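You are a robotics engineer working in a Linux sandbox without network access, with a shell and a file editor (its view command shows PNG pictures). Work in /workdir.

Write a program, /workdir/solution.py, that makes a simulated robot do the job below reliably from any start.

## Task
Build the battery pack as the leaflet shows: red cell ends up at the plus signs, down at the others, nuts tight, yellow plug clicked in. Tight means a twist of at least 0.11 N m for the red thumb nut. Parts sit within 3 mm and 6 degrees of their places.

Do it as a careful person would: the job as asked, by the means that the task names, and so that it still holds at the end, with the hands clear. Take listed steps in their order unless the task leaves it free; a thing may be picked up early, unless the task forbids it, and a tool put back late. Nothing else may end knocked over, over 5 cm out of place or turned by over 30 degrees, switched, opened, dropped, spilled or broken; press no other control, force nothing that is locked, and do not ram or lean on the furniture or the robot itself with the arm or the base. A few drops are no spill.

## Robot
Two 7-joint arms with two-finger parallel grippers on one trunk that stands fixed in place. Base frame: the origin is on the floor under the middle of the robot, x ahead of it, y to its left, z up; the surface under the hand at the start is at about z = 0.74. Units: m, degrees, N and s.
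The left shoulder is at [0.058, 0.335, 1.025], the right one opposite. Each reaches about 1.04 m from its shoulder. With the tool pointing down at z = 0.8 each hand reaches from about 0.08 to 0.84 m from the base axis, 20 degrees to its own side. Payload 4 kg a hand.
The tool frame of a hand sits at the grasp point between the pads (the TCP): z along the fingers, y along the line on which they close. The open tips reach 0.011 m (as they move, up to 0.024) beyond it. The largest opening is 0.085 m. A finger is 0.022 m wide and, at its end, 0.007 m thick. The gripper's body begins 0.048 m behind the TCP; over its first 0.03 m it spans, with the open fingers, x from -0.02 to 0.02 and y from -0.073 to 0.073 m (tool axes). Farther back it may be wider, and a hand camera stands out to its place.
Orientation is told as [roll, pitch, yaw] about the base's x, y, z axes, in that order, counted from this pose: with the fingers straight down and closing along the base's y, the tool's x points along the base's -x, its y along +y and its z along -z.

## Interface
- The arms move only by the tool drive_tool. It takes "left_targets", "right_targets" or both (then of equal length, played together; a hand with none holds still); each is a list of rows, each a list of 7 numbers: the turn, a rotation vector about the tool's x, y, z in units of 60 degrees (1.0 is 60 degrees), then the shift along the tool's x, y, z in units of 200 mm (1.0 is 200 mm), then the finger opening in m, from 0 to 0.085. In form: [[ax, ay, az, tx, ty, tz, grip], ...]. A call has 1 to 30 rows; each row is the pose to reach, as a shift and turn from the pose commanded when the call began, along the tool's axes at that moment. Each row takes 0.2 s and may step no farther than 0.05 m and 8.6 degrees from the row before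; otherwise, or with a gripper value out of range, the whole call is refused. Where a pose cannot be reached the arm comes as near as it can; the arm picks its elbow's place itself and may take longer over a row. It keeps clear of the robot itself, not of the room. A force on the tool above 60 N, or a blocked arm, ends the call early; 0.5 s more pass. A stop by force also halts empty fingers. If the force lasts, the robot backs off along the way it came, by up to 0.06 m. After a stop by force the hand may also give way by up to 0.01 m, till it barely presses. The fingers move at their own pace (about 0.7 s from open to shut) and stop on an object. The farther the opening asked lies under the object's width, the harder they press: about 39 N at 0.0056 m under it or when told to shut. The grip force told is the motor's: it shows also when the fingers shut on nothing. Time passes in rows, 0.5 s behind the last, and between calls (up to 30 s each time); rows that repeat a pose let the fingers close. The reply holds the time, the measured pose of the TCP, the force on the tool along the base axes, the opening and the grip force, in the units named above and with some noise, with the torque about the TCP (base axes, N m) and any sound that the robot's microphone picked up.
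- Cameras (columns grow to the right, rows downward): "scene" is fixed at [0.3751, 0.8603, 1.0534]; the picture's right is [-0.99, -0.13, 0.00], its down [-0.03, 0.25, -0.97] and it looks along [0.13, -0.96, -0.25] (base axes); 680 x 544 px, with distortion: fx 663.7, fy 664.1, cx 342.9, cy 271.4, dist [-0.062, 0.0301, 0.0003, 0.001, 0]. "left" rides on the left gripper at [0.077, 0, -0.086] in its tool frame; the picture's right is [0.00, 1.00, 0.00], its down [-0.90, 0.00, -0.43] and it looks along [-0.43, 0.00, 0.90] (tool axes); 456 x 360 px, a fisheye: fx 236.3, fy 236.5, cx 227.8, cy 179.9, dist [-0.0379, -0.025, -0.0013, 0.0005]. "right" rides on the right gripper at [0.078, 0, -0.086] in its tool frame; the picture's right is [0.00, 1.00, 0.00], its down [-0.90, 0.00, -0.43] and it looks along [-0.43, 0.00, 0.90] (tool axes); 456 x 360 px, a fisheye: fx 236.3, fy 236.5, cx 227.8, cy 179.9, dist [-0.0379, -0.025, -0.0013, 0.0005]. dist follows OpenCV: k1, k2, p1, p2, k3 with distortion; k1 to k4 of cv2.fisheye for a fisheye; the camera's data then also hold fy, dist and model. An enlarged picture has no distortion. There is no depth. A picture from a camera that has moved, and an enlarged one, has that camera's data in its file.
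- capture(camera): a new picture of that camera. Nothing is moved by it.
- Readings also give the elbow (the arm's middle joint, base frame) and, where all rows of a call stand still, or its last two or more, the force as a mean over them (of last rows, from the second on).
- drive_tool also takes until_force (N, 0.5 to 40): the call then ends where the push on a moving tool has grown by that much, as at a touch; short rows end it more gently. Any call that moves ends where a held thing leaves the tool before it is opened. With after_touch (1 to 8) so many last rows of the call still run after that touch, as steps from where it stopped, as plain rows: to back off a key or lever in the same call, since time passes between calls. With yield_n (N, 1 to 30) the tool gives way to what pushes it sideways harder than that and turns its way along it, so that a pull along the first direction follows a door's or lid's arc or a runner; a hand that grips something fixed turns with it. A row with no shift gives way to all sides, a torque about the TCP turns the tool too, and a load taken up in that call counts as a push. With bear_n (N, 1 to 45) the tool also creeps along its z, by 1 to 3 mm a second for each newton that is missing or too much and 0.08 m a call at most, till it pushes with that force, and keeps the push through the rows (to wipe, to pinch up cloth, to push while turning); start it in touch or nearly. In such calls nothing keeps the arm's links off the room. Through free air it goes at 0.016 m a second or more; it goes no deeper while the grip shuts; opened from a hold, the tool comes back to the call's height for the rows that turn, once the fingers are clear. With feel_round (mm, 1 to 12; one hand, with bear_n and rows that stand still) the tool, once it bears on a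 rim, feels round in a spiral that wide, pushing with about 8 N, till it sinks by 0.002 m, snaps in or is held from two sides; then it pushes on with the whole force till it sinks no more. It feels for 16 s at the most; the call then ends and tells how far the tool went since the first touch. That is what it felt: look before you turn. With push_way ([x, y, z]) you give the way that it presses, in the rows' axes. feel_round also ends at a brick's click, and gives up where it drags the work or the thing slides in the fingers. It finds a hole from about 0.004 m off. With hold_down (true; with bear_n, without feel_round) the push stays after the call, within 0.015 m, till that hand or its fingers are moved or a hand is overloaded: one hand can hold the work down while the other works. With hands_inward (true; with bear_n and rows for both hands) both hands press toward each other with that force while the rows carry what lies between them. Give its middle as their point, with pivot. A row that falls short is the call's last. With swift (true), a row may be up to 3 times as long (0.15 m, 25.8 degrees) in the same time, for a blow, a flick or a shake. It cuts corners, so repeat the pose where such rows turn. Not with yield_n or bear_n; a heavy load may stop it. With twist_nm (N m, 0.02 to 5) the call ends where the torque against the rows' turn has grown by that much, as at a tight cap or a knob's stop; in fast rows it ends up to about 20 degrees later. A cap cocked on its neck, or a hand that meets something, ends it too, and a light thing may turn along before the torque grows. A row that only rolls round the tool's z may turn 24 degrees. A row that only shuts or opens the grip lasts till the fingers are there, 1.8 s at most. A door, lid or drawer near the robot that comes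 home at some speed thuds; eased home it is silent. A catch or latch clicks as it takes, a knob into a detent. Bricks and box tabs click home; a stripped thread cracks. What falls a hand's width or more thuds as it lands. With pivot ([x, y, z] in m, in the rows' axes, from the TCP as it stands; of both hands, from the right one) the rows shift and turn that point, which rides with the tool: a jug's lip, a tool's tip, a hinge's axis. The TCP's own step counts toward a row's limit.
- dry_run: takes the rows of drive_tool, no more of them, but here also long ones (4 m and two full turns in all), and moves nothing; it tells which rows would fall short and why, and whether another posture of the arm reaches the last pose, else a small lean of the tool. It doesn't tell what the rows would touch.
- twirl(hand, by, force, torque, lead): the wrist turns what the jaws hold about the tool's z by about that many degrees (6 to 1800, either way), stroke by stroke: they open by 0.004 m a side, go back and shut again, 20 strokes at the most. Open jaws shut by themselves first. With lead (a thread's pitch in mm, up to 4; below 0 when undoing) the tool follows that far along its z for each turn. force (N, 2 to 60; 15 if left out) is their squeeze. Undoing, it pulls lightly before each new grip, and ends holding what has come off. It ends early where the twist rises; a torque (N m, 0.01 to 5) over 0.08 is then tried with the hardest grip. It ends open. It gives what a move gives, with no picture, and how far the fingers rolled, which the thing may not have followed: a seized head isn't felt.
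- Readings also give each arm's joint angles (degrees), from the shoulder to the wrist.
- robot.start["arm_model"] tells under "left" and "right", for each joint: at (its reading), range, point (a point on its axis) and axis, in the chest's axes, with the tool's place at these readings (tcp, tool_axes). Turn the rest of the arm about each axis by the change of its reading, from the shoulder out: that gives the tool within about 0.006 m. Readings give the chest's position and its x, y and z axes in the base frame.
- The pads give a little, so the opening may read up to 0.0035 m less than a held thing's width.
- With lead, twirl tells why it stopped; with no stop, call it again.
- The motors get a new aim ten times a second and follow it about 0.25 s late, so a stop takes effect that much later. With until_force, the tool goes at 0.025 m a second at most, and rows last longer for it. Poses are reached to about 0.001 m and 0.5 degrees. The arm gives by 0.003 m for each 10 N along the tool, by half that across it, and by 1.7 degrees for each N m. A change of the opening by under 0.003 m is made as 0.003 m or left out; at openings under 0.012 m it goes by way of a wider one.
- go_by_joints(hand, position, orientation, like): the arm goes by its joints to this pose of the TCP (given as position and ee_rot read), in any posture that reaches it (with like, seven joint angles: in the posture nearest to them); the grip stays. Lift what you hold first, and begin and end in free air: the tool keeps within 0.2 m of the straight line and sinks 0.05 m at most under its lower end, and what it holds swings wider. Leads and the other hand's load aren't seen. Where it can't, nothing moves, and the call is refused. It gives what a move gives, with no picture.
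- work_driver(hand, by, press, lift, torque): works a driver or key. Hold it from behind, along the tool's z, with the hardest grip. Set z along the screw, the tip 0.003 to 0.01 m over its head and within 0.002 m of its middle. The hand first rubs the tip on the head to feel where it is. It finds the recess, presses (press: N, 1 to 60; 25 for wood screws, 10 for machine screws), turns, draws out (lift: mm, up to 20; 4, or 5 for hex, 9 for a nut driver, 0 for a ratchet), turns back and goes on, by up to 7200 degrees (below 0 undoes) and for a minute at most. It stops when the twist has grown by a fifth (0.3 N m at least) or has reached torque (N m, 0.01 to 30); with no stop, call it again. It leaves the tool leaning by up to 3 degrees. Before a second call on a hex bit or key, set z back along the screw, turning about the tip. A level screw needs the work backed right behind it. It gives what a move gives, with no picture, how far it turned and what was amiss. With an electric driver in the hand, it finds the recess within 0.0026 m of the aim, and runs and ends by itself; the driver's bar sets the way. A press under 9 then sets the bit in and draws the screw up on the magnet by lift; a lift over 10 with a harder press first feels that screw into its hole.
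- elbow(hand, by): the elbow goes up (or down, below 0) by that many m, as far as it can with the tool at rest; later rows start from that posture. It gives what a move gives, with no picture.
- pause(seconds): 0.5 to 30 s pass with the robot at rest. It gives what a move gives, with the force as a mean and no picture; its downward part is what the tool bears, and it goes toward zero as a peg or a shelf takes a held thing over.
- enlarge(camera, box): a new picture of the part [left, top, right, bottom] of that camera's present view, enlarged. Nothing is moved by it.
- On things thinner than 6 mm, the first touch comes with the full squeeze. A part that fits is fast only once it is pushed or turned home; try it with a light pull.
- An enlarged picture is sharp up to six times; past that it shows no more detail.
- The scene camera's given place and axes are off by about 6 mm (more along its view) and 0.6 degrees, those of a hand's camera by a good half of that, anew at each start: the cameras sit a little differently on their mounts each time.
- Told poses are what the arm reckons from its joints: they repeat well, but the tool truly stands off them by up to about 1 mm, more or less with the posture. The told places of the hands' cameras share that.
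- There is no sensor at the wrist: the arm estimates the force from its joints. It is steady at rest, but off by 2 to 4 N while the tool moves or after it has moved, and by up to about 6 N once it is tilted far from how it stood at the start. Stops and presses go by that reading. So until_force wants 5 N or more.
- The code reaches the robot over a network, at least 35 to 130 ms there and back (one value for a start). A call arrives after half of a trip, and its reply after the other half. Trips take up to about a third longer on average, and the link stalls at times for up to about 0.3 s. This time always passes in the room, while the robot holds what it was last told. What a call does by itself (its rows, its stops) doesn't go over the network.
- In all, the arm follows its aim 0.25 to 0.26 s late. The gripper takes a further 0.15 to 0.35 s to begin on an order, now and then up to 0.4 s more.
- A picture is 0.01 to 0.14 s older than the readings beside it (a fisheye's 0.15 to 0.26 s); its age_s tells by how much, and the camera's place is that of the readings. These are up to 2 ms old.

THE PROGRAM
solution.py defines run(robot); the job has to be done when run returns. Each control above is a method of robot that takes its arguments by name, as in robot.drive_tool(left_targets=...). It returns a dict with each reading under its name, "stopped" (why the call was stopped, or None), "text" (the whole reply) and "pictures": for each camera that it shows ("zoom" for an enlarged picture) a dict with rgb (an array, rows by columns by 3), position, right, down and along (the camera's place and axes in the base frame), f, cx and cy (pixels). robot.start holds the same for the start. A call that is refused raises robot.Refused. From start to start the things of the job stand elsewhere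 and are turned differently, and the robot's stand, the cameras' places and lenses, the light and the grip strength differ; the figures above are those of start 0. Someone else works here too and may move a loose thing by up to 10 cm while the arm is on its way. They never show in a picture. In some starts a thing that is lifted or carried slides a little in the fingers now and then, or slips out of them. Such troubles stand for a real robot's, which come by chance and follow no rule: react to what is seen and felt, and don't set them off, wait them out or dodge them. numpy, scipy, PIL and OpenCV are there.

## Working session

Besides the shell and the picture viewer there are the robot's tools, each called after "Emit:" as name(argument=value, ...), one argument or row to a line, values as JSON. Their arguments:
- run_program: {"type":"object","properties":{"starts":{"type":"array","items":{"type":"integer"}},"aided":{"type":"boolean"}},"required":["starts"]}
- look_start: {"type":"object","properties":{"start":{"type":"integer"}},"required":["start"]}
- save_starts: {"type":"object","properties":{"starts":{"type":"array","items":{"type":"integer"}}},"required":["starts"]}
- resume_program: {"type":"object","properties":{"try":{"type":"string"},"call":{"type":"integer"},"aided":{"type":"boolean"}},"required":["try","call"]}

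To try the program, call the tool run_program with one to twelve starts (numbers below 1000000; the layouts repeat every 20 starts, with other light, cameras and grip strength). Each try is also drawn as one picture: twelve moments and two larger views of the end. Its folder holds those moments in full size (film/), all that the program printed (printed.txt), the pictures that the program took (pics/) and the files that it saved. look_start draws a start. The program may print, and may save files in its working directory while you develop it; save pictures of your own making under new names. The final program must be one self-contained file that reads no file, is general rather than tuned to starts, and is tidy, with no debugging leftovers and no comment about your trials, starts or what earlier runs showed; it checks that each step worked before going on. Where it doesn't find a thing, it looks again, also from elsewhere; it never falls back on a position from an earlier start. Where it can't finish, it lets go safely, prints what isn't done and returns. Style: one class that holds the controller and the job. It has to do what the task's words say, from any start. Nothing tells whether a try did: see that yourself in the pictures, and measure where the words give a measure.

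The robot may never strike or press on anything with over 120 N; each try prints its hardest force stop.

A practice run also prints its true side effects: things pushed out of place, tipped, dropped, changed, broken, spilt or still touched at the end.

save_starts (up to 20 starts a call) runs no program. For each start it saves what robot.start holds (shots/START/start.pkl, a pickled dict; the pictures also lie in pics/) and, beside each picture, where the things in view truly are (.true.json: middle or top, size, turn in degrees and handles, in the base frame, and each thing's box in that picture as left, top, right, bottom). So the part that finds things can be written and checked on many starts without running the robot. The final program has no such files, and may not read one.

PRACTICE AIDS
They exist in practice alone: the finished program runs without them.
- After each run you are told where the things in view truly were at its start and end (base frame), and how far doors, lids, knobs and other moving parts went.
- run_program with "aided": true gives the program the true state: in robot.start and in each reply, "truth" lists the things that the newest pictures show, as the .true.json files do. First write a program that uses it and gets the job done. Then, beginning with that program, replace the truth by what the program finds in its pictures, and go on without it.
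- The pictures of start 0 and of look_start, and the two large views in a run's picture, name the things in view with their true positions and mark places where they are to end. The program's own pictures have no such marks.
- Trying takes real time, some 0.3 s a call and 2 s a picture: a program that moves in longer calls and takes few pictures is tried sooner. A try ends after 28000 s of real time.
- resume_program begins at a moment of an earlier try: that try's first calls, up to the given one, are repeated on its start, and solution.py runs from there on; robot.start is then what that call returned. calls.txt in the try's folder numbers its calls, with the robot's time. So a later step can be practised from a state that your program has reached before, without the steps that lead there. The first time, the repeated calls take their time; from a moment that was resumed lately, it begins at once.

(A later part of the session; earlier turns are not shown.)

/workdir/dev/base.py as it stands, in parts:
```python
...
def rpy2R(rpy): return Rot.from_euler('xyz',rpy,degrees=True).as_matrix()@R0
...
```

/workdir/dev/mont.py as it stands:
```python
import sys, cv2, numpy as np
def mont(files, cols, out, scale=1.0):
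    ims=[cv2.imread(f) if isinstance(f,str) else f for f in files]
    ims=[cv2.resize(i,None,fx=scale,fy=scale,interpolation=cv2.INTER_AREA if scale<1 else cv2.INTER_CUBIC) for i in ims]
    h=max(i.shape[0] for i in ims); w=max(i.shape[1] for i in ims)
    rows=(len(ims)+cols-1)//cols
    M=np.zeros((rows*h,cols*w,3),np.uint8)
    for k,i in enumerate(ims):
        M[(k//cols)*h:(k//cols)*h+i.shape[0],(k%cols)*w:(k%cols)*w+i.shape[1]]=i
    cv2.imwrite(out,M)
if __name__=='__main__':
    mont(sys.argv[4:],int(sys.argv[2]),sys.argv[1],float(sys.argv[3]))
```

```bash
cd /workdir; python3 - <<'E'
import cv2,glob,sys,pickle
sys.path.insert(0,'dev')
from mont import mont
f=sorted(glob.glob('runs/004_start0/z*.pkl'))
def im(x):
    a=pickle.load(open(x,'rb'))[0]['rgb'][:,:,::-1].astype(float)
    a=(255*(a/255)**0.65).astype('uint8').copy(); cv2.putText(a,x.split('/')[-1][1:3],(5,25),0,0.8,(0,255,255),2); return a
print([x.split('/')[-1] for x in f])
mont([im(x) for x in f[0:12]],4,'dev/m.png',0.9)
mont([im(x) for x in f[20:38]],6,'dev/m2.png',0.68)
mont([im(x) for x in f[38:]],5,'dev/m3.png',0.8)
E
```

```text
['z00_holder.pkl', 'z01_holder.pkl', 'z02_holder.pkl', 'z03_holder.pkl', 'z04_holder.pkl', 'z05_holder.pkl', 'z06_holder.pkl', 'z07_holder.pkl', 'z08_holder.pkl', 'z09_holder.pkl', 'z10_holder.pkl', 'z11_holder.pkl', 'z12_holder.pkl', 'z13_holder.pkl', 'z14_holder.pkl', 'z15_holder.pkl', 'z16_holder.pkl', 'z17_holder.pkl', 'z18_holder.pkl', 'z19_holder.pkl', 'z20_frame.pkl', 'z21_frame.pkl', 'z22_frame.pkl', 'z23_frame.pkl', 'z24_frame.pkl', 'z25_frame.pkl', 'z26_frame.pkl', 'z27_frame.pkl', 'z28_frame.pkl', 'z29_cover.pkl', 'z30_cover.pkl', 'z31_cover.pkl', 'z32_cover.pkl', 'z33_cover.pkl', 'z34_cover.pkl', 'z35_cover.pkl', 'z36_cover.pkl', 'z37_cover.pkl', 'z38_link.pkl',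 'z39_link.pkl', 'z40_link.pkl', 'z41_nut.pkl', 'z42_nut.pkl', 'z43_nut.pkl', 'z44_cell.pkl', 'z45_cell.pkl', 'z46_cell.pkl', 'z47_cell.pkl']
```

View /workdir/dev/m.png

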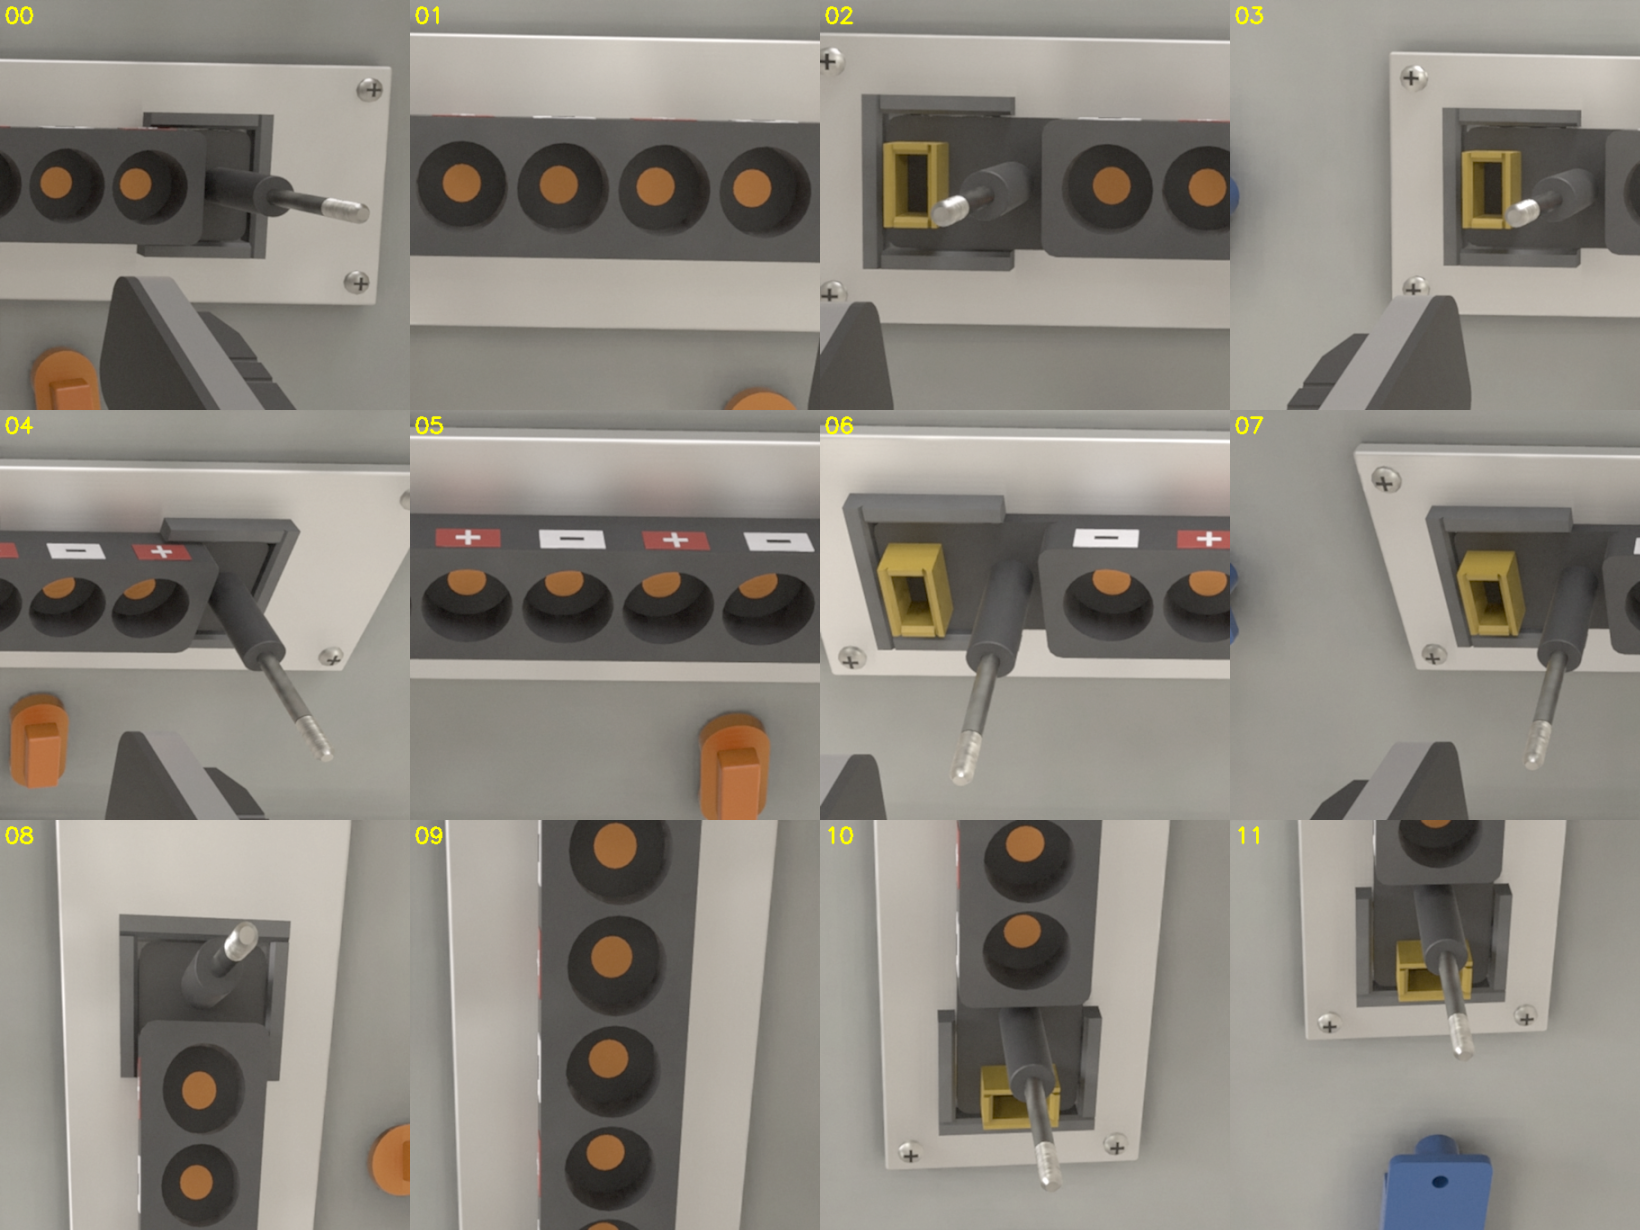

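View /workdir/dev/m2.png

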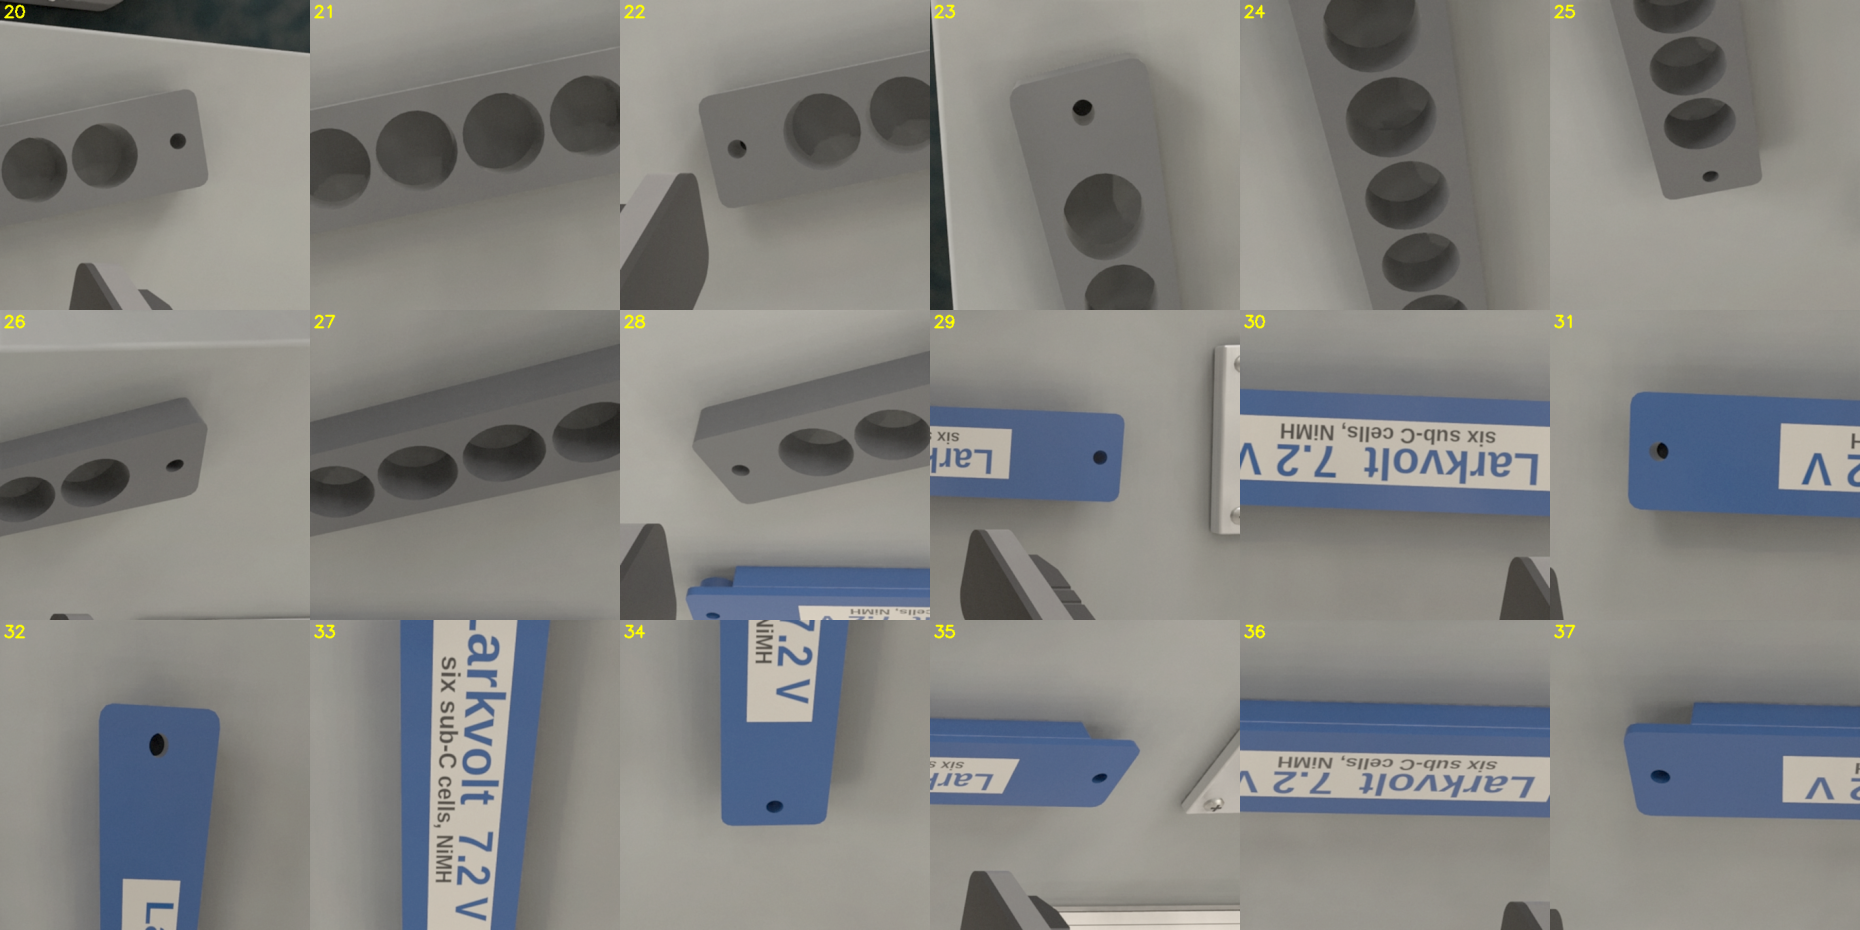

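View /workdir/dev/m3.png

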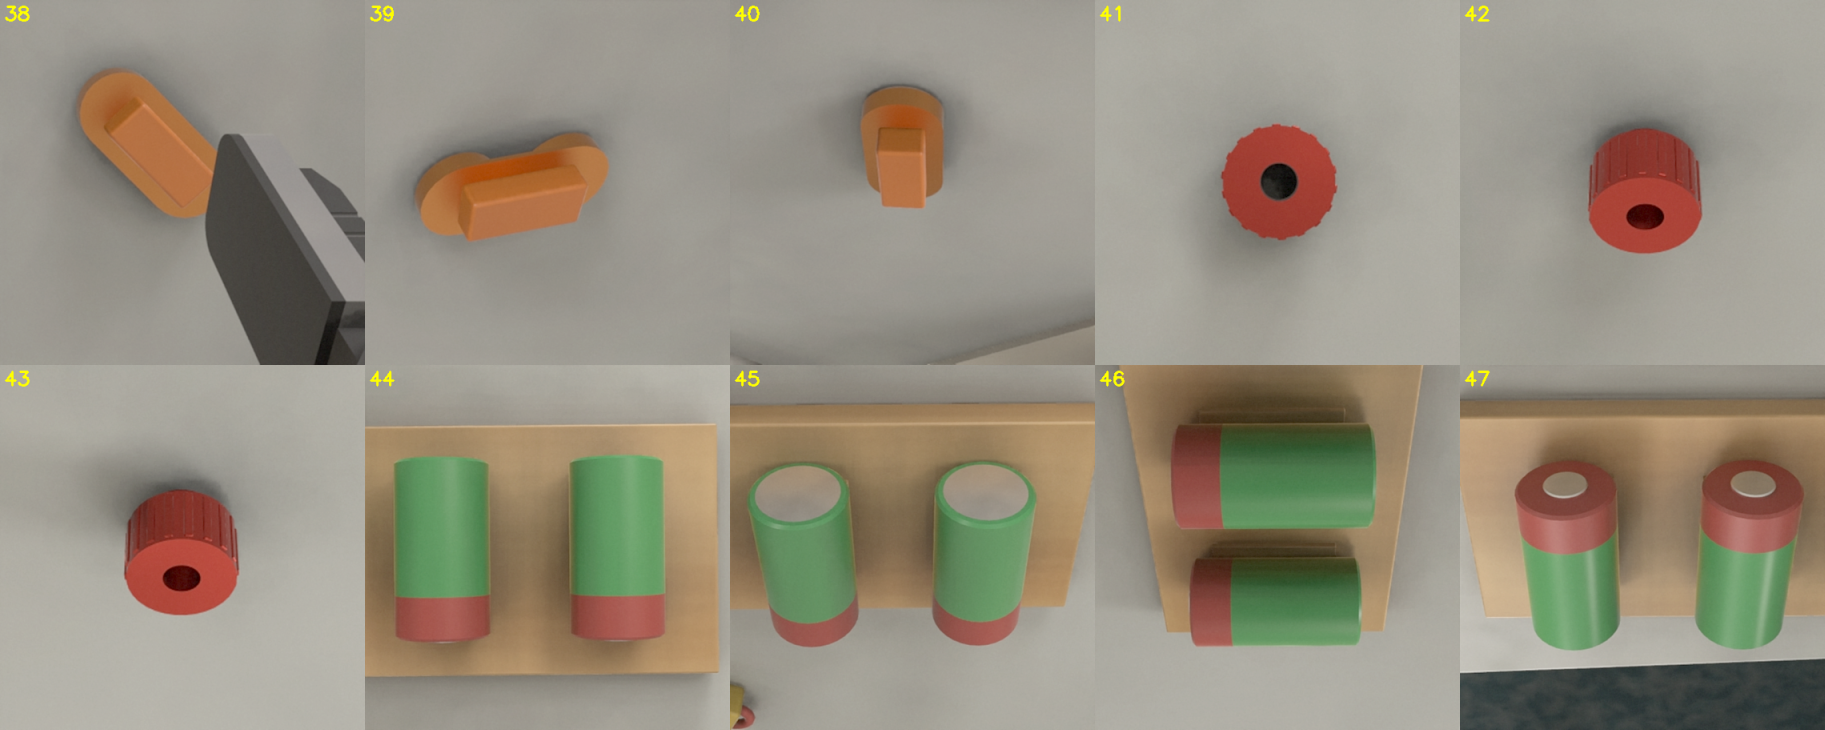

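```bash
cd /workdir; cat > dev/t1.py <<'E'
import cv2,glob,sys,pickle,numpy as np
sys.path.insert(0,'dev')
from base import *
np.set_printoptions(precision=4,suppress=True,linewidth=160)
f=sorted(glob.glob('runs/004_start0/z*.pkl'))
for x in f[::3]:
    pic,rd=pickle.load(open(x,'rb'))
    h='left' if 'left_position' in rd else 'right'
    R=rpy2R(rd[h+'_ee_rot']); p=np.array(rd[h+'_position'])
    M=np.array([pic['right'],pic['down'],pic['along']]).T
    print(h,R.T@(pic['position']-p), R.T@pic['along'],R.T@pic['right'],pic['f'])
for s in range(20):
    st=pickle.load(open(f'shots/{s}/start.pkl','rb'))
    for h in('left','right'):
        pic=st['pictures'][h];R=rpy2R(st[h+'_ee_rot']); p=np.array(st[h+'_position'])
        if s<8: print(s,h,R.T@(pic['position']-p), R.T@pic['along'],pic['f'],pic['fy'],pic['cx'],pic['cy'],pic['dist'])
E
python3 dev/t1.py; python3 dev/mont.py dev/m.png 5 0.8 shots/{1,2,3,4,5,6,7,8,9,10,11,12,13,14,15,16,17,18,19}/pics/000_left.png
```

```text
right [ 0.0765  0.0003 -0.0861] [-0.4294  0.0003  0.9031] [-0.0006  1.0001 -0.0007] 932.5
right [ 0.0766  0.0001 -0.0862] [-0.4297  0.0001  0.903 ] [-0.001   1.     -0.0007] 1010.5
right [ 0.0765 -0.0001 -0.0858] [-0.4295 -0.0003  0.9031] [0.0002 1.     0.0003] 1118.5
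right [ 0.0767  0.0003 -0.0858] [-0.4302 -0.0014  0.9028] [0.0004 0.9999 0.0017] 1121.7
right [ 0.0766  0.0003 -0.0859] [-0.4295  0.0003  0.9031] [-0.001   0.9999 -0.0008] 1019.7
right [ 0.0766  0.0003 -0.086 ] [-0.4296  0.0002  0.903 ] [-0.0011  1.     -0.0007] 960.3
right [ 0.0762  0.0001 -0.0858] [-0.4314  0.0003  0.9022] [-0.0001  1.     -0.0003] 1116.9
right [ 0.0765  0.0002 -0.086 ] [-0.4289 -0.0002  0.9034] [0.0001 1.     0.0004] 1139.9
right [ 0.0762  0.0002 -0.0857] [-0.4295 -0.0009  0.9031] [-0.0001  1.      0.0008] 1138.2
right [ 0.0765  0.0002 -0.086 ] [-0.4296 -0.0011  0.903 ] [-0.0007  1.      0.0007] 1134.9
right [ 0.0764  0.0004 -0.0858] [-0.4297  0.0003  0.903 ] [-0.0003  1.     -0.0005] 1116.9
right [ 0.0765  0.0002 -0.0857] [-0.43   -0.0006  0.9029] [0.0003 1.     0.0008] 1104.1
right [ 0.0766  0.0002 -0.0859] [-0.4287  0.0002  0.9034] [-0.0003  1.     -0.0003] 1108.9
right [ 0.0766  0.0002 -0.0856] [-0.4298 -0.0002  0.9029] [0.0004 1.0001 0.0003] 934.8
left [ 0.0755 -0.0002 -0.0872] [-0.4291 -0.0012  0.9032] [-0.0014  1.      0.0006] 1389.6
left [ 0.0758 -0.0002 -0.0872] [-0.4301 -0.0004  0.9028] [-0.0012  1.     -0.    ] 939.3
0 left [ 0.0758  0.0001 -0.0871] [-0.4294 -0.0001  0.9031] 236.3 236.5 227.8 179.9 [-0.0379 -0.025  -0.0013  0.0005]
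0 right [ 0.0765  0.0001 -0.086 ] [-0.4299  0.0007  0.9029] 236.3 236.5 227.8 179.9 [-0.0379 -0.025  -0.0013  0.0005]
1 left [ 0.0757 -0.0004 -0.0871] [-0.4326 -0.      0.9016] 236.3 236.5 227.8 179.9 [-0.0379 -0.025  -0.0013  0.0005]
1 right [ 0.0757  0.0004 -0.0865] [-0.4331 -0.0002  0.9013] 236.3 236.5 227.8 179.9 [-0.0379 -0.025  -0.0013  0.0005]
2 left [ 0.0759 -0.0001 -0.0871] [-0.4293 -0.0017  0.9032] 236.3 236.5 227.8 179.9 [-0.0379 -0.025  -0.0013  0.0005]
2 right [ 0.0757  0.0004 -0.0863] [-0.4289 -0.0006  0.9033] 236.3 236.5 227.8 179.9 [-0.0379 -0.025  -0.0013  0.0005]
3 left [ 0.0758 -0.0004 -0.0873] [-0.4277 -0.0012  0.904 ] 236.3 236.5 227.8 179.9 [-0.0379 -0.025  -0.0013  0.0005]
3 right [ 0.077   0.0001 -0.0856] [-0.4283 -0.0015  0.9037] 236.3 236.5 227.8 179.9 [-0.0379 -0.025  -0.0013  0.0005]
4 left [ 0.0757  0.0001 -0.0872] [-0.4309 -0.0002  0.9024] 236.3 236.5 227.8 179.9 [-0.0379 -0.025  -0.0013  0.0005]
4 right [ 0.0755  0.0003 -0.0862] [-0.4313 -0.0006  0.9023] 236.3 236.5 227.8 179.9 [-0.0379 -0.025  -0.0013  0.0005]
5 left [ 0.0753  0.     -0.0872] [-0.43   -0.0011  0.9029] 236.3 236.5 227.8 179.9 [-0.0379 -0.025  -0.0013  0.0005]
5 right [ 0.0755  0.0004 -0.0861] [-0.4301  0.0006  0.9028] 236.3 236.5 227.8 179.9 [-0.0379 -0.025  -0.0013  0.0005]
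6 left [ 0.076  -0.0004 -0.0868] [-0.4301 -0.0011  0.9028] 236.3 236.5 227.8 179.9 [-0.0379 -0.025  -0.0013  0.0005]
6 right [ 0.0756 -0.     -0.0864] [-0.431  -0.0004  0.9023] 236.3 236.5 227.8 179.9 [-0.0379 -0.025  -0.0013  0.0005]
7 left [ 0.0754 -0.0001 -0.0869] [-0.4313 -0.0012  0.9022] 236.3 236.5 227.8 179.9 [-0.0379 -0.025  -0.0013  0.0005]
7 right [ 0.0756  0.0001 -0.0861] [-0.4312 -0.001   0.9022] 236.3 236.5 227.8 179.9 [-0.0379 -0.025  -0.0013  0.0005]
```

View /workdir/dev/m.png

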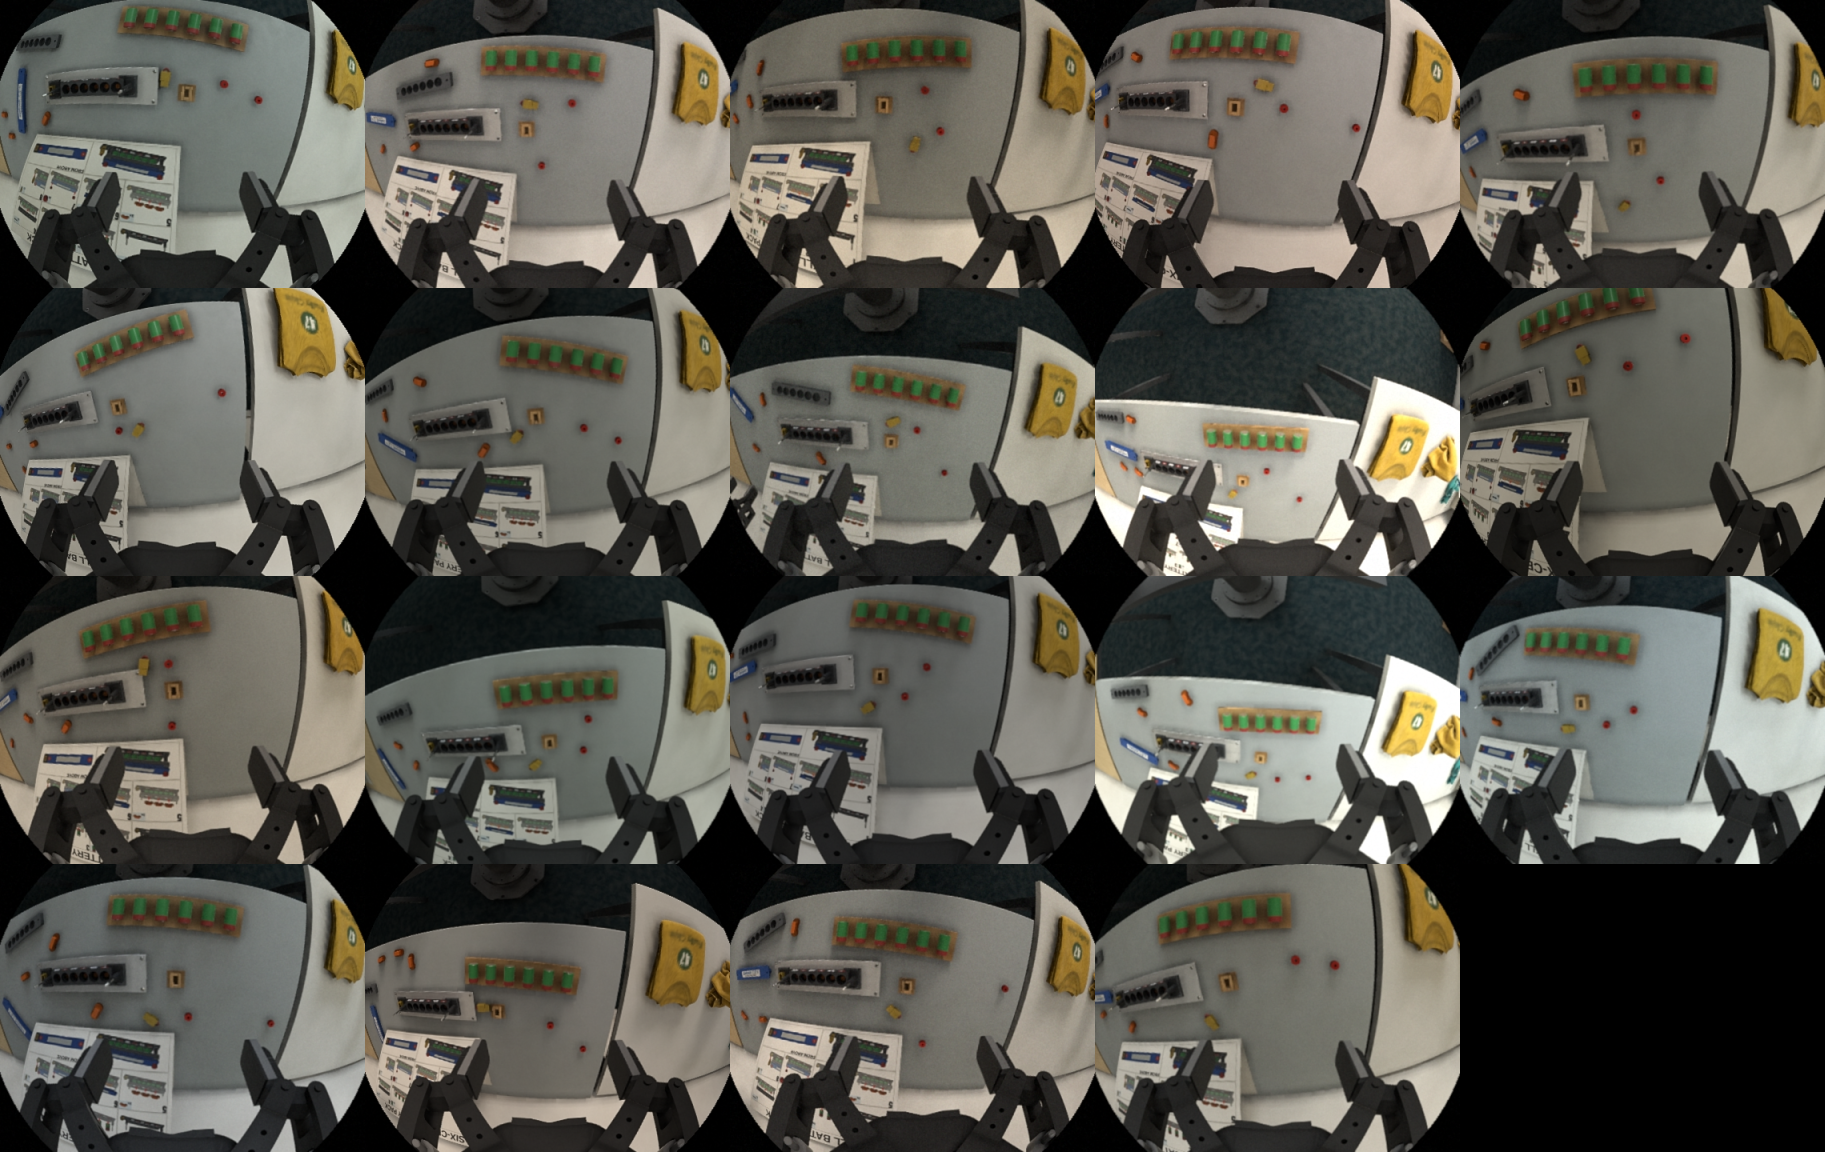

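```bash
cd /workdir; cat > dev/t2.py <<'E'
import cv2,glob,sys,pickle,numpy as np
sys.path.insert(0,'dev')
from base import *
from scipy.optimize import least_squares
np.set_printoptions(precision=4,suppress=True,linewidth=160)
f=sorted(glob.glob('runs/004_start0/z*holder.pkl'))
H=np.array([0.602,-0.034,0.75]); u=np.array([np.cos(np.radians(-95)),np.sin(np.radians(-95)),0])
obs=[]
for i,x in enumerate(f):
    pic,rd=pickle.load(open(x,'rb'))
    im=pic['rgb'].astype(float)
    s=(im[...,0]-im[...,2])
    m=((im[...,0]>1.4*im[...,1])&(im[...,1]>1.4*im[...,2])&(s>25)).astype('uint8')
    n,lab,st,ce=cv2.connectedComponentsWithStats(m)
    M=np.array([pic['right'],pic['down'],pic['along']]).T
    for k in range(1,n):
        x0,y0,w,h,a=st[k]
        if a<200 or x0<3 or y0<3 or x0+w>453 or y0+h>453: continue
        mm=cv2.dilate((lab==k).astype('uint8'),np.ones((7,7)))>0
        lev=np.median(s[lab==k]); W=np.clip((s/lev-0.15)/0.7,0,1)*mm
        yy,xx=np.nonzero(mm); c=np.array([(W[yy,xx]*xx).sum(),(W[yy,xx]*yy).sum()])/W.sum()
        d=M@np.array([(c[0]-pic['cx'])/pic['f'],(c[1]-pic['cy'])/pic['f'],1]); t=(0.75-pic['position'][2])/d[2]
        P=pic['position']+t*d
        area=W.sum()/pic['f']**2*t**3/(pic['position'][2]-0.75)
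        print(i,c,P,'dia %.2f'%(2000*np.sqrt(area/np.pi)), '%.1f'%(1000*(P-H)@u))
        obs.append((i,pic,c,P,2000*np.sqrt(area/np.pi)))
pickle.dump(obs,open('dev/obs.pkl','wb'))
E
python3 dev/t2.py
```

```text
0 [ 61.8944 202.4742] [0.6026 0.0161 0.75  ] dia 9.94 -49.9
0 [150.1373 204.0526] [0.6049 0.0412 0.75  ] dia 9.95 -75.2
1 [ 57.037  202.9532] [ 0.5959 -0.0602  0.75  ] dia 9.88 26.7
1 [164.9307 204.7977] [ 0.5982 -0.035   0.75  ] dia 9.87 1.4
1 [272.4177 206.7654] [ 0.6005 -0.0099  0.75  ] dia 9.89 -23.9
1 [379.7574 208.6813] [0.6029 0.0152 0.75  ] dia 9.88 -49.1
2 [323.6317 205.8244] [ 0.5934 -0.0856  0.75  ] dia 9.90 52.2
2 [430.0848 207.8446] [ 0.5958 -0.0604  0.75  ] dia 9.89 26.9
4 [ 65.974  197.3589] [0.6033 0.0151 0.75  ] dia 8.50 -49.0
4 [156.0104 199.0978] [0.606  0.0403 0.75  ] dia 7.98 -74.4
4 [ 42.7521 369.4614] [0.6737 0.0145 0.75  ] dia 33.56 -54.6
5 [ 62.7791 189.9562] [ 0.5958 -0.0602  0.75  ] dia 9.11 26.6
5 [171.3216 191.4436] [ 0.5983 -0.0352  0.75  ] dia 9.02 1.5
5 [279.6643 193.2155] [ 0.6008 -0.0101  0.75  ] dia 8.81 -23.7
5 [387.7387 195.2415] [0.6034 0.015  0.75  ] dia 8.43 -48.9
6 [323.3559 189.9411] [ 0.5936 -0.0852  0.75  ] dia 9.08 51.8
6 [430.6984 191.1039] [ 0.5959 -0.0602  0.75  ] dia 9.13 26.6
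8 [220.933  299.9319] [0.609  0.0432 0.75  ] dia 9.84 -77.5
8 [217.685  402.1936] [0.6066 0.0181 0.75  ] dia 9.87 -52.3
9 [227.641   28.2486] [0.6067 0.0181 0.75  ] dia 9.82 -52.3
9 [223.7337 151.6248] [ 0.6044 -0.0069  0.75  ] dia 9.81 -27.2
9 [220.1597 264.7469] [ 0.602 -0.032  0.75 ] dia 9.84 -2.0
9 [216.8807 368.8477] [ 0.5996 -0.057   0.75  ] dia 9.86 23.2
10 [227.5775  25.9151] [ 0.5996 -0.0571  0.75  ] dia 9.84 23.2
10 [224.4639 123.0369] [ 0.5972 -0.0821  0.75  ] dia 9.86 48.3
12 [117.159   16.4939] [ 0.6018 -0.0132  0.75  ] dia 9.78 -20.7
12 [157.6081  84.7525] [0.6044 0.0123 0.75  ] dia 9.24 -46.3
12 [195.5883 148.9441] [0.6071 0.0379 0.75  ] dia 8.49 -72.1
12 [378.5504 410.6998] [0.612  0.1675 0.75  ] dia 15.26 -201.6
12 [331.5763 416.8992] [0.6271 0.1627 0.75  ] dia 22.47 -198.1
13 [156.9252  63.6697] [ 0.5969 -0.0635  0.75  ] dia 9.85 29.8
13 [208.812  149.6372] [ 0.5993 -0.0385  0.75  ] dia 9.86 4.7
13 [257.2215 230.2855] [ 0.6018 -0.0133  0.75  ] dia 9.74 -20.6
13 [302.5437 306.7777] [0.6044 0.0121 0.75  ] dia 9.22 -46.2
13 [345.1643 378.7032] [0.6071 0.0377 0.75  ] dia 8.45 -71.9
14 [290.1162 279.7504] [ 0.5946 -0.0885  0.75  ] dia 9.85 55.0
14 [343.7447 368.5709] [ 0.597  -0.0635  0.75  ] dia 9.87 29.8
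16 [309.4766 224.1173] [0.6121 0.0404 0.75  ] dia 10.01 -75.0
16 [397.9279 225.8703] [0.6097 0.0151 0.75  ] dia 9.99 -49.5
17 [ 77.5911 215.1489] [0.6097 0.0151 0.75  ] dia 9.95 -49.6
17 [185.2534 217.3516] [ 0.6073 -0.0102  0.75  ] dia 9.93 -24.1
17 [292.8551 219.5433] [ 0.6049 -0.0355  0.75  ] dia 9.92 1.3
17 [400.5571 221.7428] [ 0.6025 -0.0608  0.75  ] dia 9.91 26.7
18 [ 27.4566 216.5859] [ 0.6026 -0.0607  0.75  ] dia 9.91 26.6
18 [133.4747 218.7256] [ 0.6002 -0.0859  0.75  ] dia 9.89 51.9
```

```bash
cd /workdir; cat > dev/t3.py <<'E'
import cv2,glob,sys,pickle,numpy as np
sys.path.insert(0,'dev')
from base import *
from scipy.optimize import least_squares
np.set_printoptions(precision=4,suppress=True,linewidth=160)
obs=[o for o in pickle.load(open('dev/obs.pkl','rb')) if 9.8<o[4]<10.2]
H=np.array([0.602,-0.034,0.75]); u=np.array([np.cos(np.radians(-95)),np.sin(np.radians(-95)),0])
def res(x):
    out=[]
    for i,pic,c,P,d in obs:
        k=round(((P-H)@u+0.0755)/0.0254)
        Q=np.array([x[6],x[7],x[8]])+np.array([np.cos(x[9]),np.sin(x[9]),0])*(k-2.5)*x[10]
        M=np.array([pic['right'],pic['down'],pic['along']]).T
        C=pic['position']+M@x[:3]; M=M@Rot.from_rotvec(x[3:6]).as_matrix()
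        v=M.T@(Q-C)
        out+=list((v[:2]/v[2]-np.array([c[0]-pic['cx'],c[1]-pic['cy']])/pic['f'])*v[2]*1000)
    return np.array(out+list(x[:3]/0.003*0.1)+list(x[3:6]/0.006*0.1))
r=least_squares(res,[0,0,0,0,0,0,0.602,-0.022,0.75,np.radians(-95),0.0254],x_scale=0.001)
print(r.x[:3]*1000,np.degrees(r.x[3:6]),r.x[6:9],np.degrees(r.x[9]),r.x[10]*1000)
print(np.c_[[o[0] for o in obs],r.fun[:-6].reshape(-1,2)].round(2).T)
print(np.sqrt(np.diag(np.linalg.inv(r.jac.T@r.jac)))*0.1*1000)
E
python3 dev/t3.py
```

```text
[-0.2988  2.0836  2.2624] [-0.2834  0.0545 -0.4428] [ 0.6023 -0.023   0.7507] -94.87801212163123 25.093284839092508
[[ 0.    0.    1.    1.    1.    1.    2.    2.    8.    8.    9.    9.    9.    9.   10.   10.   13.   13.   14.   14.   16.   16.   17.   17.   17.   17.
  18.   18.  ]
 [-0.55 -0.45  0.    0.05  0.16  0.26  0.11  0.16 -0.09 -0.03 -0.17 -0.12 -0.07 -0.01  0.01  0.08 -0.01  0.09 -0.05  0.06  0.01 -0.01  0.04  0.02  0.04  0.06
   0.15  0.26]
 [ 0.25  0.26 -0.1  -0.08 -0.09 -0.09  0.   -0.03 -0.28 -0.13 -0.16 -0.03  0.04  0.06  0.04  0.08  0.11  0.11  0.1   0.12  0.01  0.01 -0.03 -0.04 -0.06 -0.08
   0.02  0.01]]
[0.328  0.959  2.9695 3.6355 1.2069 3.2447 0.1856 0.4397 0.352  3.2188 0.316 ]
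```

```bash
cd /workdir
cat > dev/base.py <<'E'
import numpy as np, cv2, json, pickle
from scipy.spatial.transform import Rotation as Rot
R0=np.diag([-1.,1.,-1.])
def rpy2R(rpy): return Rot.from_euler('xyz',rpy,degrees=True).as_matrix()@R0
def R2rpy(R): return Rot.from_matrix(R@R0).as_euler('xyz',degrees=True)
def rot(v): return Rot.from_rotvec(v,degrees=True).as_matrix()
def ori(tw,sw=(0,0)): return rot([sw[0],sw[1],0])@rot([0,0,tw])@R0
def split(R,near):
    z=R[:,2]; ax=np.cross([0,0,-1.],z); s=np.linalg.norm(ax)
    sw=ax/max(s,1e-12)*np.degrees(np.arctan2(s,-z[2]))
    T=rot(sw).T@R@R0; tw=np.degrees(np.arctan2(T[1,0],T[0,0]))
    return near+(tw-near+180)%360-180,sw[:2]
class B:
    def __init__(s,robot):
        s.r=robot; s.last=robot.start; s.n=0
        s.g={h:0.085 for h in('left','right')}; s.tw={'left':0,'right':0}
    def pose(s,h): return np.array(s.last[h+'_position']),rpy2R(s.last[h+'_ee_rot'])
    def send(s,h,W,g,p0,R0_,**kw):
        while W:
            w,W=W[:30],W[30:]
            rows=[list(np.degrees(Rot.from_matrix(R0_.T@b).as_rotvec())/60)+list(R0_.T@(a-p0)/0.2)+[g] for a,b in w]
            s.last=rep=s.r.drive_tool(**{h+'_targets':rows},**kw); p0,R0_=w[-1]; s.g[h]=g
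            odd=[l for l in rep['text'].split('\n') if not l.startswith(('left_','right_','chest','t:')) and 'allow a turn' not in l]
            if odd or rep['stopped']: print('   !',rep['stopped'],odd)
            if rep['stopped']: break
        return rep
    def move(s,h,p=None,tw=None,sw=None,g=None,step=0.04,ang=8.0,hold=0,**kw):
        p0,R=s.pose(h); t0,s0=split(R,s.tw[h])
        p=p0 if p is None else np.array(p,float); tw=t0 if tw is None else tw; sw=s0 if sw is None else np.array(sw,float); g=s.g[h] if g is None else g
        n=int(max(1,np.ceil(np.linalg.norm(p-p0)/step),np.ceil((abs(tw-t0)+np.linalg.norm(sw-s0))/ang)))
        W=[(p0+(p-p0)*k/n,ori(t0+(tw-t0)*k/n,s0+(sw-s0)*k/n)) for k in range(1,n+1)]
        s.tw[h]=tw
        return s.send(h,W+[W[-1]]*hold,g,p0,R,**kw)
    def shift(s,h,d,g=None,step=0.02,hold=0,**kw):
        p0,R=s.pose(h); d=np.array(d,float); n=int(max(1,np.ceil(np.linalg.norm(d)/step)))
        W=[(p0+d*k/n,R) for k in range(1,n+1)]
        return s.send(h,W+[W[-1]]*hold,s.g[h] if g is None else g,p0,R,**kw)
    def say(s,h,tag=''):
        r=s.last; print(tag,'t',r['t'],r[h+'_position'],r[h+'_ee_rot'],'F',r[h+'_contact_force'],'o',r[h+'_opening'],r[h+'_grip_force'],'j',r[h+'_joint angles'])
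    def px(s,h,P):
        p,R=s.pose(h); c=p+R@np.array([0.076,0,-0.0865])
        al=R@np.array([-0.4296,0,0.903]); ri=R[:,1]; M=np.array([ri,np.cross(al,ri),al])
        v=M@(np.array(P)-c); r=np.hypot(v[0],v[1]); th=np.arctan2(r,v[2])
        td=th*(1-0.0379*th**2-0.025*th**4)
        return np.array([227.8+236.3*td*v[0]/max(r,1e-9),179.9+236.5*td*v[1]/max(r,1e-9)])
    def zoom(s,h,P,half=38,tag=''):
        u,v=s.px(h,P); u=np.clip(u,half,456-half); v=np.clip(v,half,360-half)
        rep=s.r.enlarge(camera=h,box=[int(u-half),int(v-half),int(u+half),int(v+half)])
        pickle.dump((rep['pictures']['zoom'],{k:v for k,v in s.last.items() if k.startswith(h)}),open('z%02d_%s_%s.pkl'%(s.n,h,tag),'wb')); s.n+=1
        return rep
E
cat dev/base.py > solution.py; cat >> solution.py <<'E'
def run(robot):
    b=B(robot)
    H=np.array([0.6023,-0.023,0.751])
    b.move('left',[0.45,0.3,1.0])
    for h,sg in (('right',-1),('left',1)):
        for tw,z,sw in ((90,0.87,(0,0)),(90,0.97,(0,0)),(0,0.87,(0,0)),(45,0.87,(0,0)),(135,0.87,(0,0)),(180,0.87,(0,0)),(270,0.87,(0,0)),(270,0.90,(-sg*25,0)),(180,0.90,(0,-25)),(90,0.90,(0,-20))):
            R=ori(sg*tw,sw)
            p=np.array([H[0],H[1],z])-R[:,0]*0.045*[1,1,0]
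            if sw!=(0,0): p=H-R[:,2]*0.15-R[:,0]*0.045
            b.move(h,p,sg*tw,sw,hold=4); b.say(h); b.zoom(h,H,75 if z<0.95 else 55,'cal')
        b.move(h,[0.48,sg*0.3,0.98],sg*90,(0,0))
    for g in (0.0,0.012,0.022,0.036,0.05,0.085):
        b.move('right',[0.52,-0.17,0.775],-90,(0,0),g=g,hold=5); b.say('right','above')
        b.shift('right',[0,0,-0.03],step=0.002,until_force=6); b.say('right','touch')
        b.last=robot.pause(seconds=0.5); b.say('right','rest')
        b.shift('right',[0,0,0.02])
    b.move('right',[0.5,-0.25,0.95],-90,(45,0),g=0.04); b.say('right')
    a=np.array([np.cos(np.radians(-8)),np.sin(np.radians(-8)),0]); C=np.array([0.476,0.162,0.759])
    G=C-a*0.0145; G[2]=0.7535+0.024
    b.move('left',G+[0,0,0.05],-8,(0,0),g=0.033,hold=2); b.say('left')
    b.move('left',G,step=0.015,hold=1); b.say('left')
    b.shift('left',[0,0,0],g=0.0); b.say('left','grip')
    b.shift('left',[0,0,0.08],hold=2); b.say('left'); b.zoom('left',C+[0,0,0.08],55,'held')
    X=np.array([0.48,0.0,0.90]); RL=ori(270,(-45,0)); RR=ori(-90,(45,0))
    b.move('left',X-RL@[-0.0145,0,0.0185],270,(-45,0),hold=2); b.say('left','present')
    T=X-RR[:,2]*(0.0035+0.024)
    b.move('right',T-RR[:,2]*0.05,hold=3); b.say('right'); b.zoom('right',X,55,'offer'); robot.capture(camera='right')
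    b.move('right',T,step=0.01,hold=2); b.say('right'); b.zoom('right',X,55,'around'); robot.enlarge(camera='scene',box=[200,130,460,390])
    b.shift('right',[0,0,0],g=0.0); b.say('right','grip'); b.say('left')
    b.shift('left',[0,0,0],g=0.04); b.say('right','let go'); b.say('left')
    b.shift('left',-RL[:,2]*0.06); b.last=robot.pause(seconds=0.5); b.zoom('right',X,55,'held')
    b.move('left',[0.48,0.25,0.95],180,(0,0))
    u=np.array([np.cos(np.radians(-94.9)),np.sin(np.radians(-94.9)),0])
    P=H-u*2.5*0.0255
    b.move('right',[P[0],P[1],0.89],-94.9,(0,0))
    b.move('right',[P[0],P[1],0.77+0.025+0.024],hold=2); b.move('right',[P[0],P[1],0.77+0.025+0.024],hold=3); b.say('right'); b.zoom('right',P+[0,0,0.03],55,'over')
    b.shift('right',[0,0,-0.025],step=0.002,until_force=8); b.say('right','down')
    b.last=robot.pause(seconds=0.5); b.say('right')
    b.shift('right',[0,0,0],g=0.033); b.shift('right',[0,0,0.06],hold=2); b.zoom('right',P+[0,0,0.03],55,'done')
E
```

```text
(no output)
```

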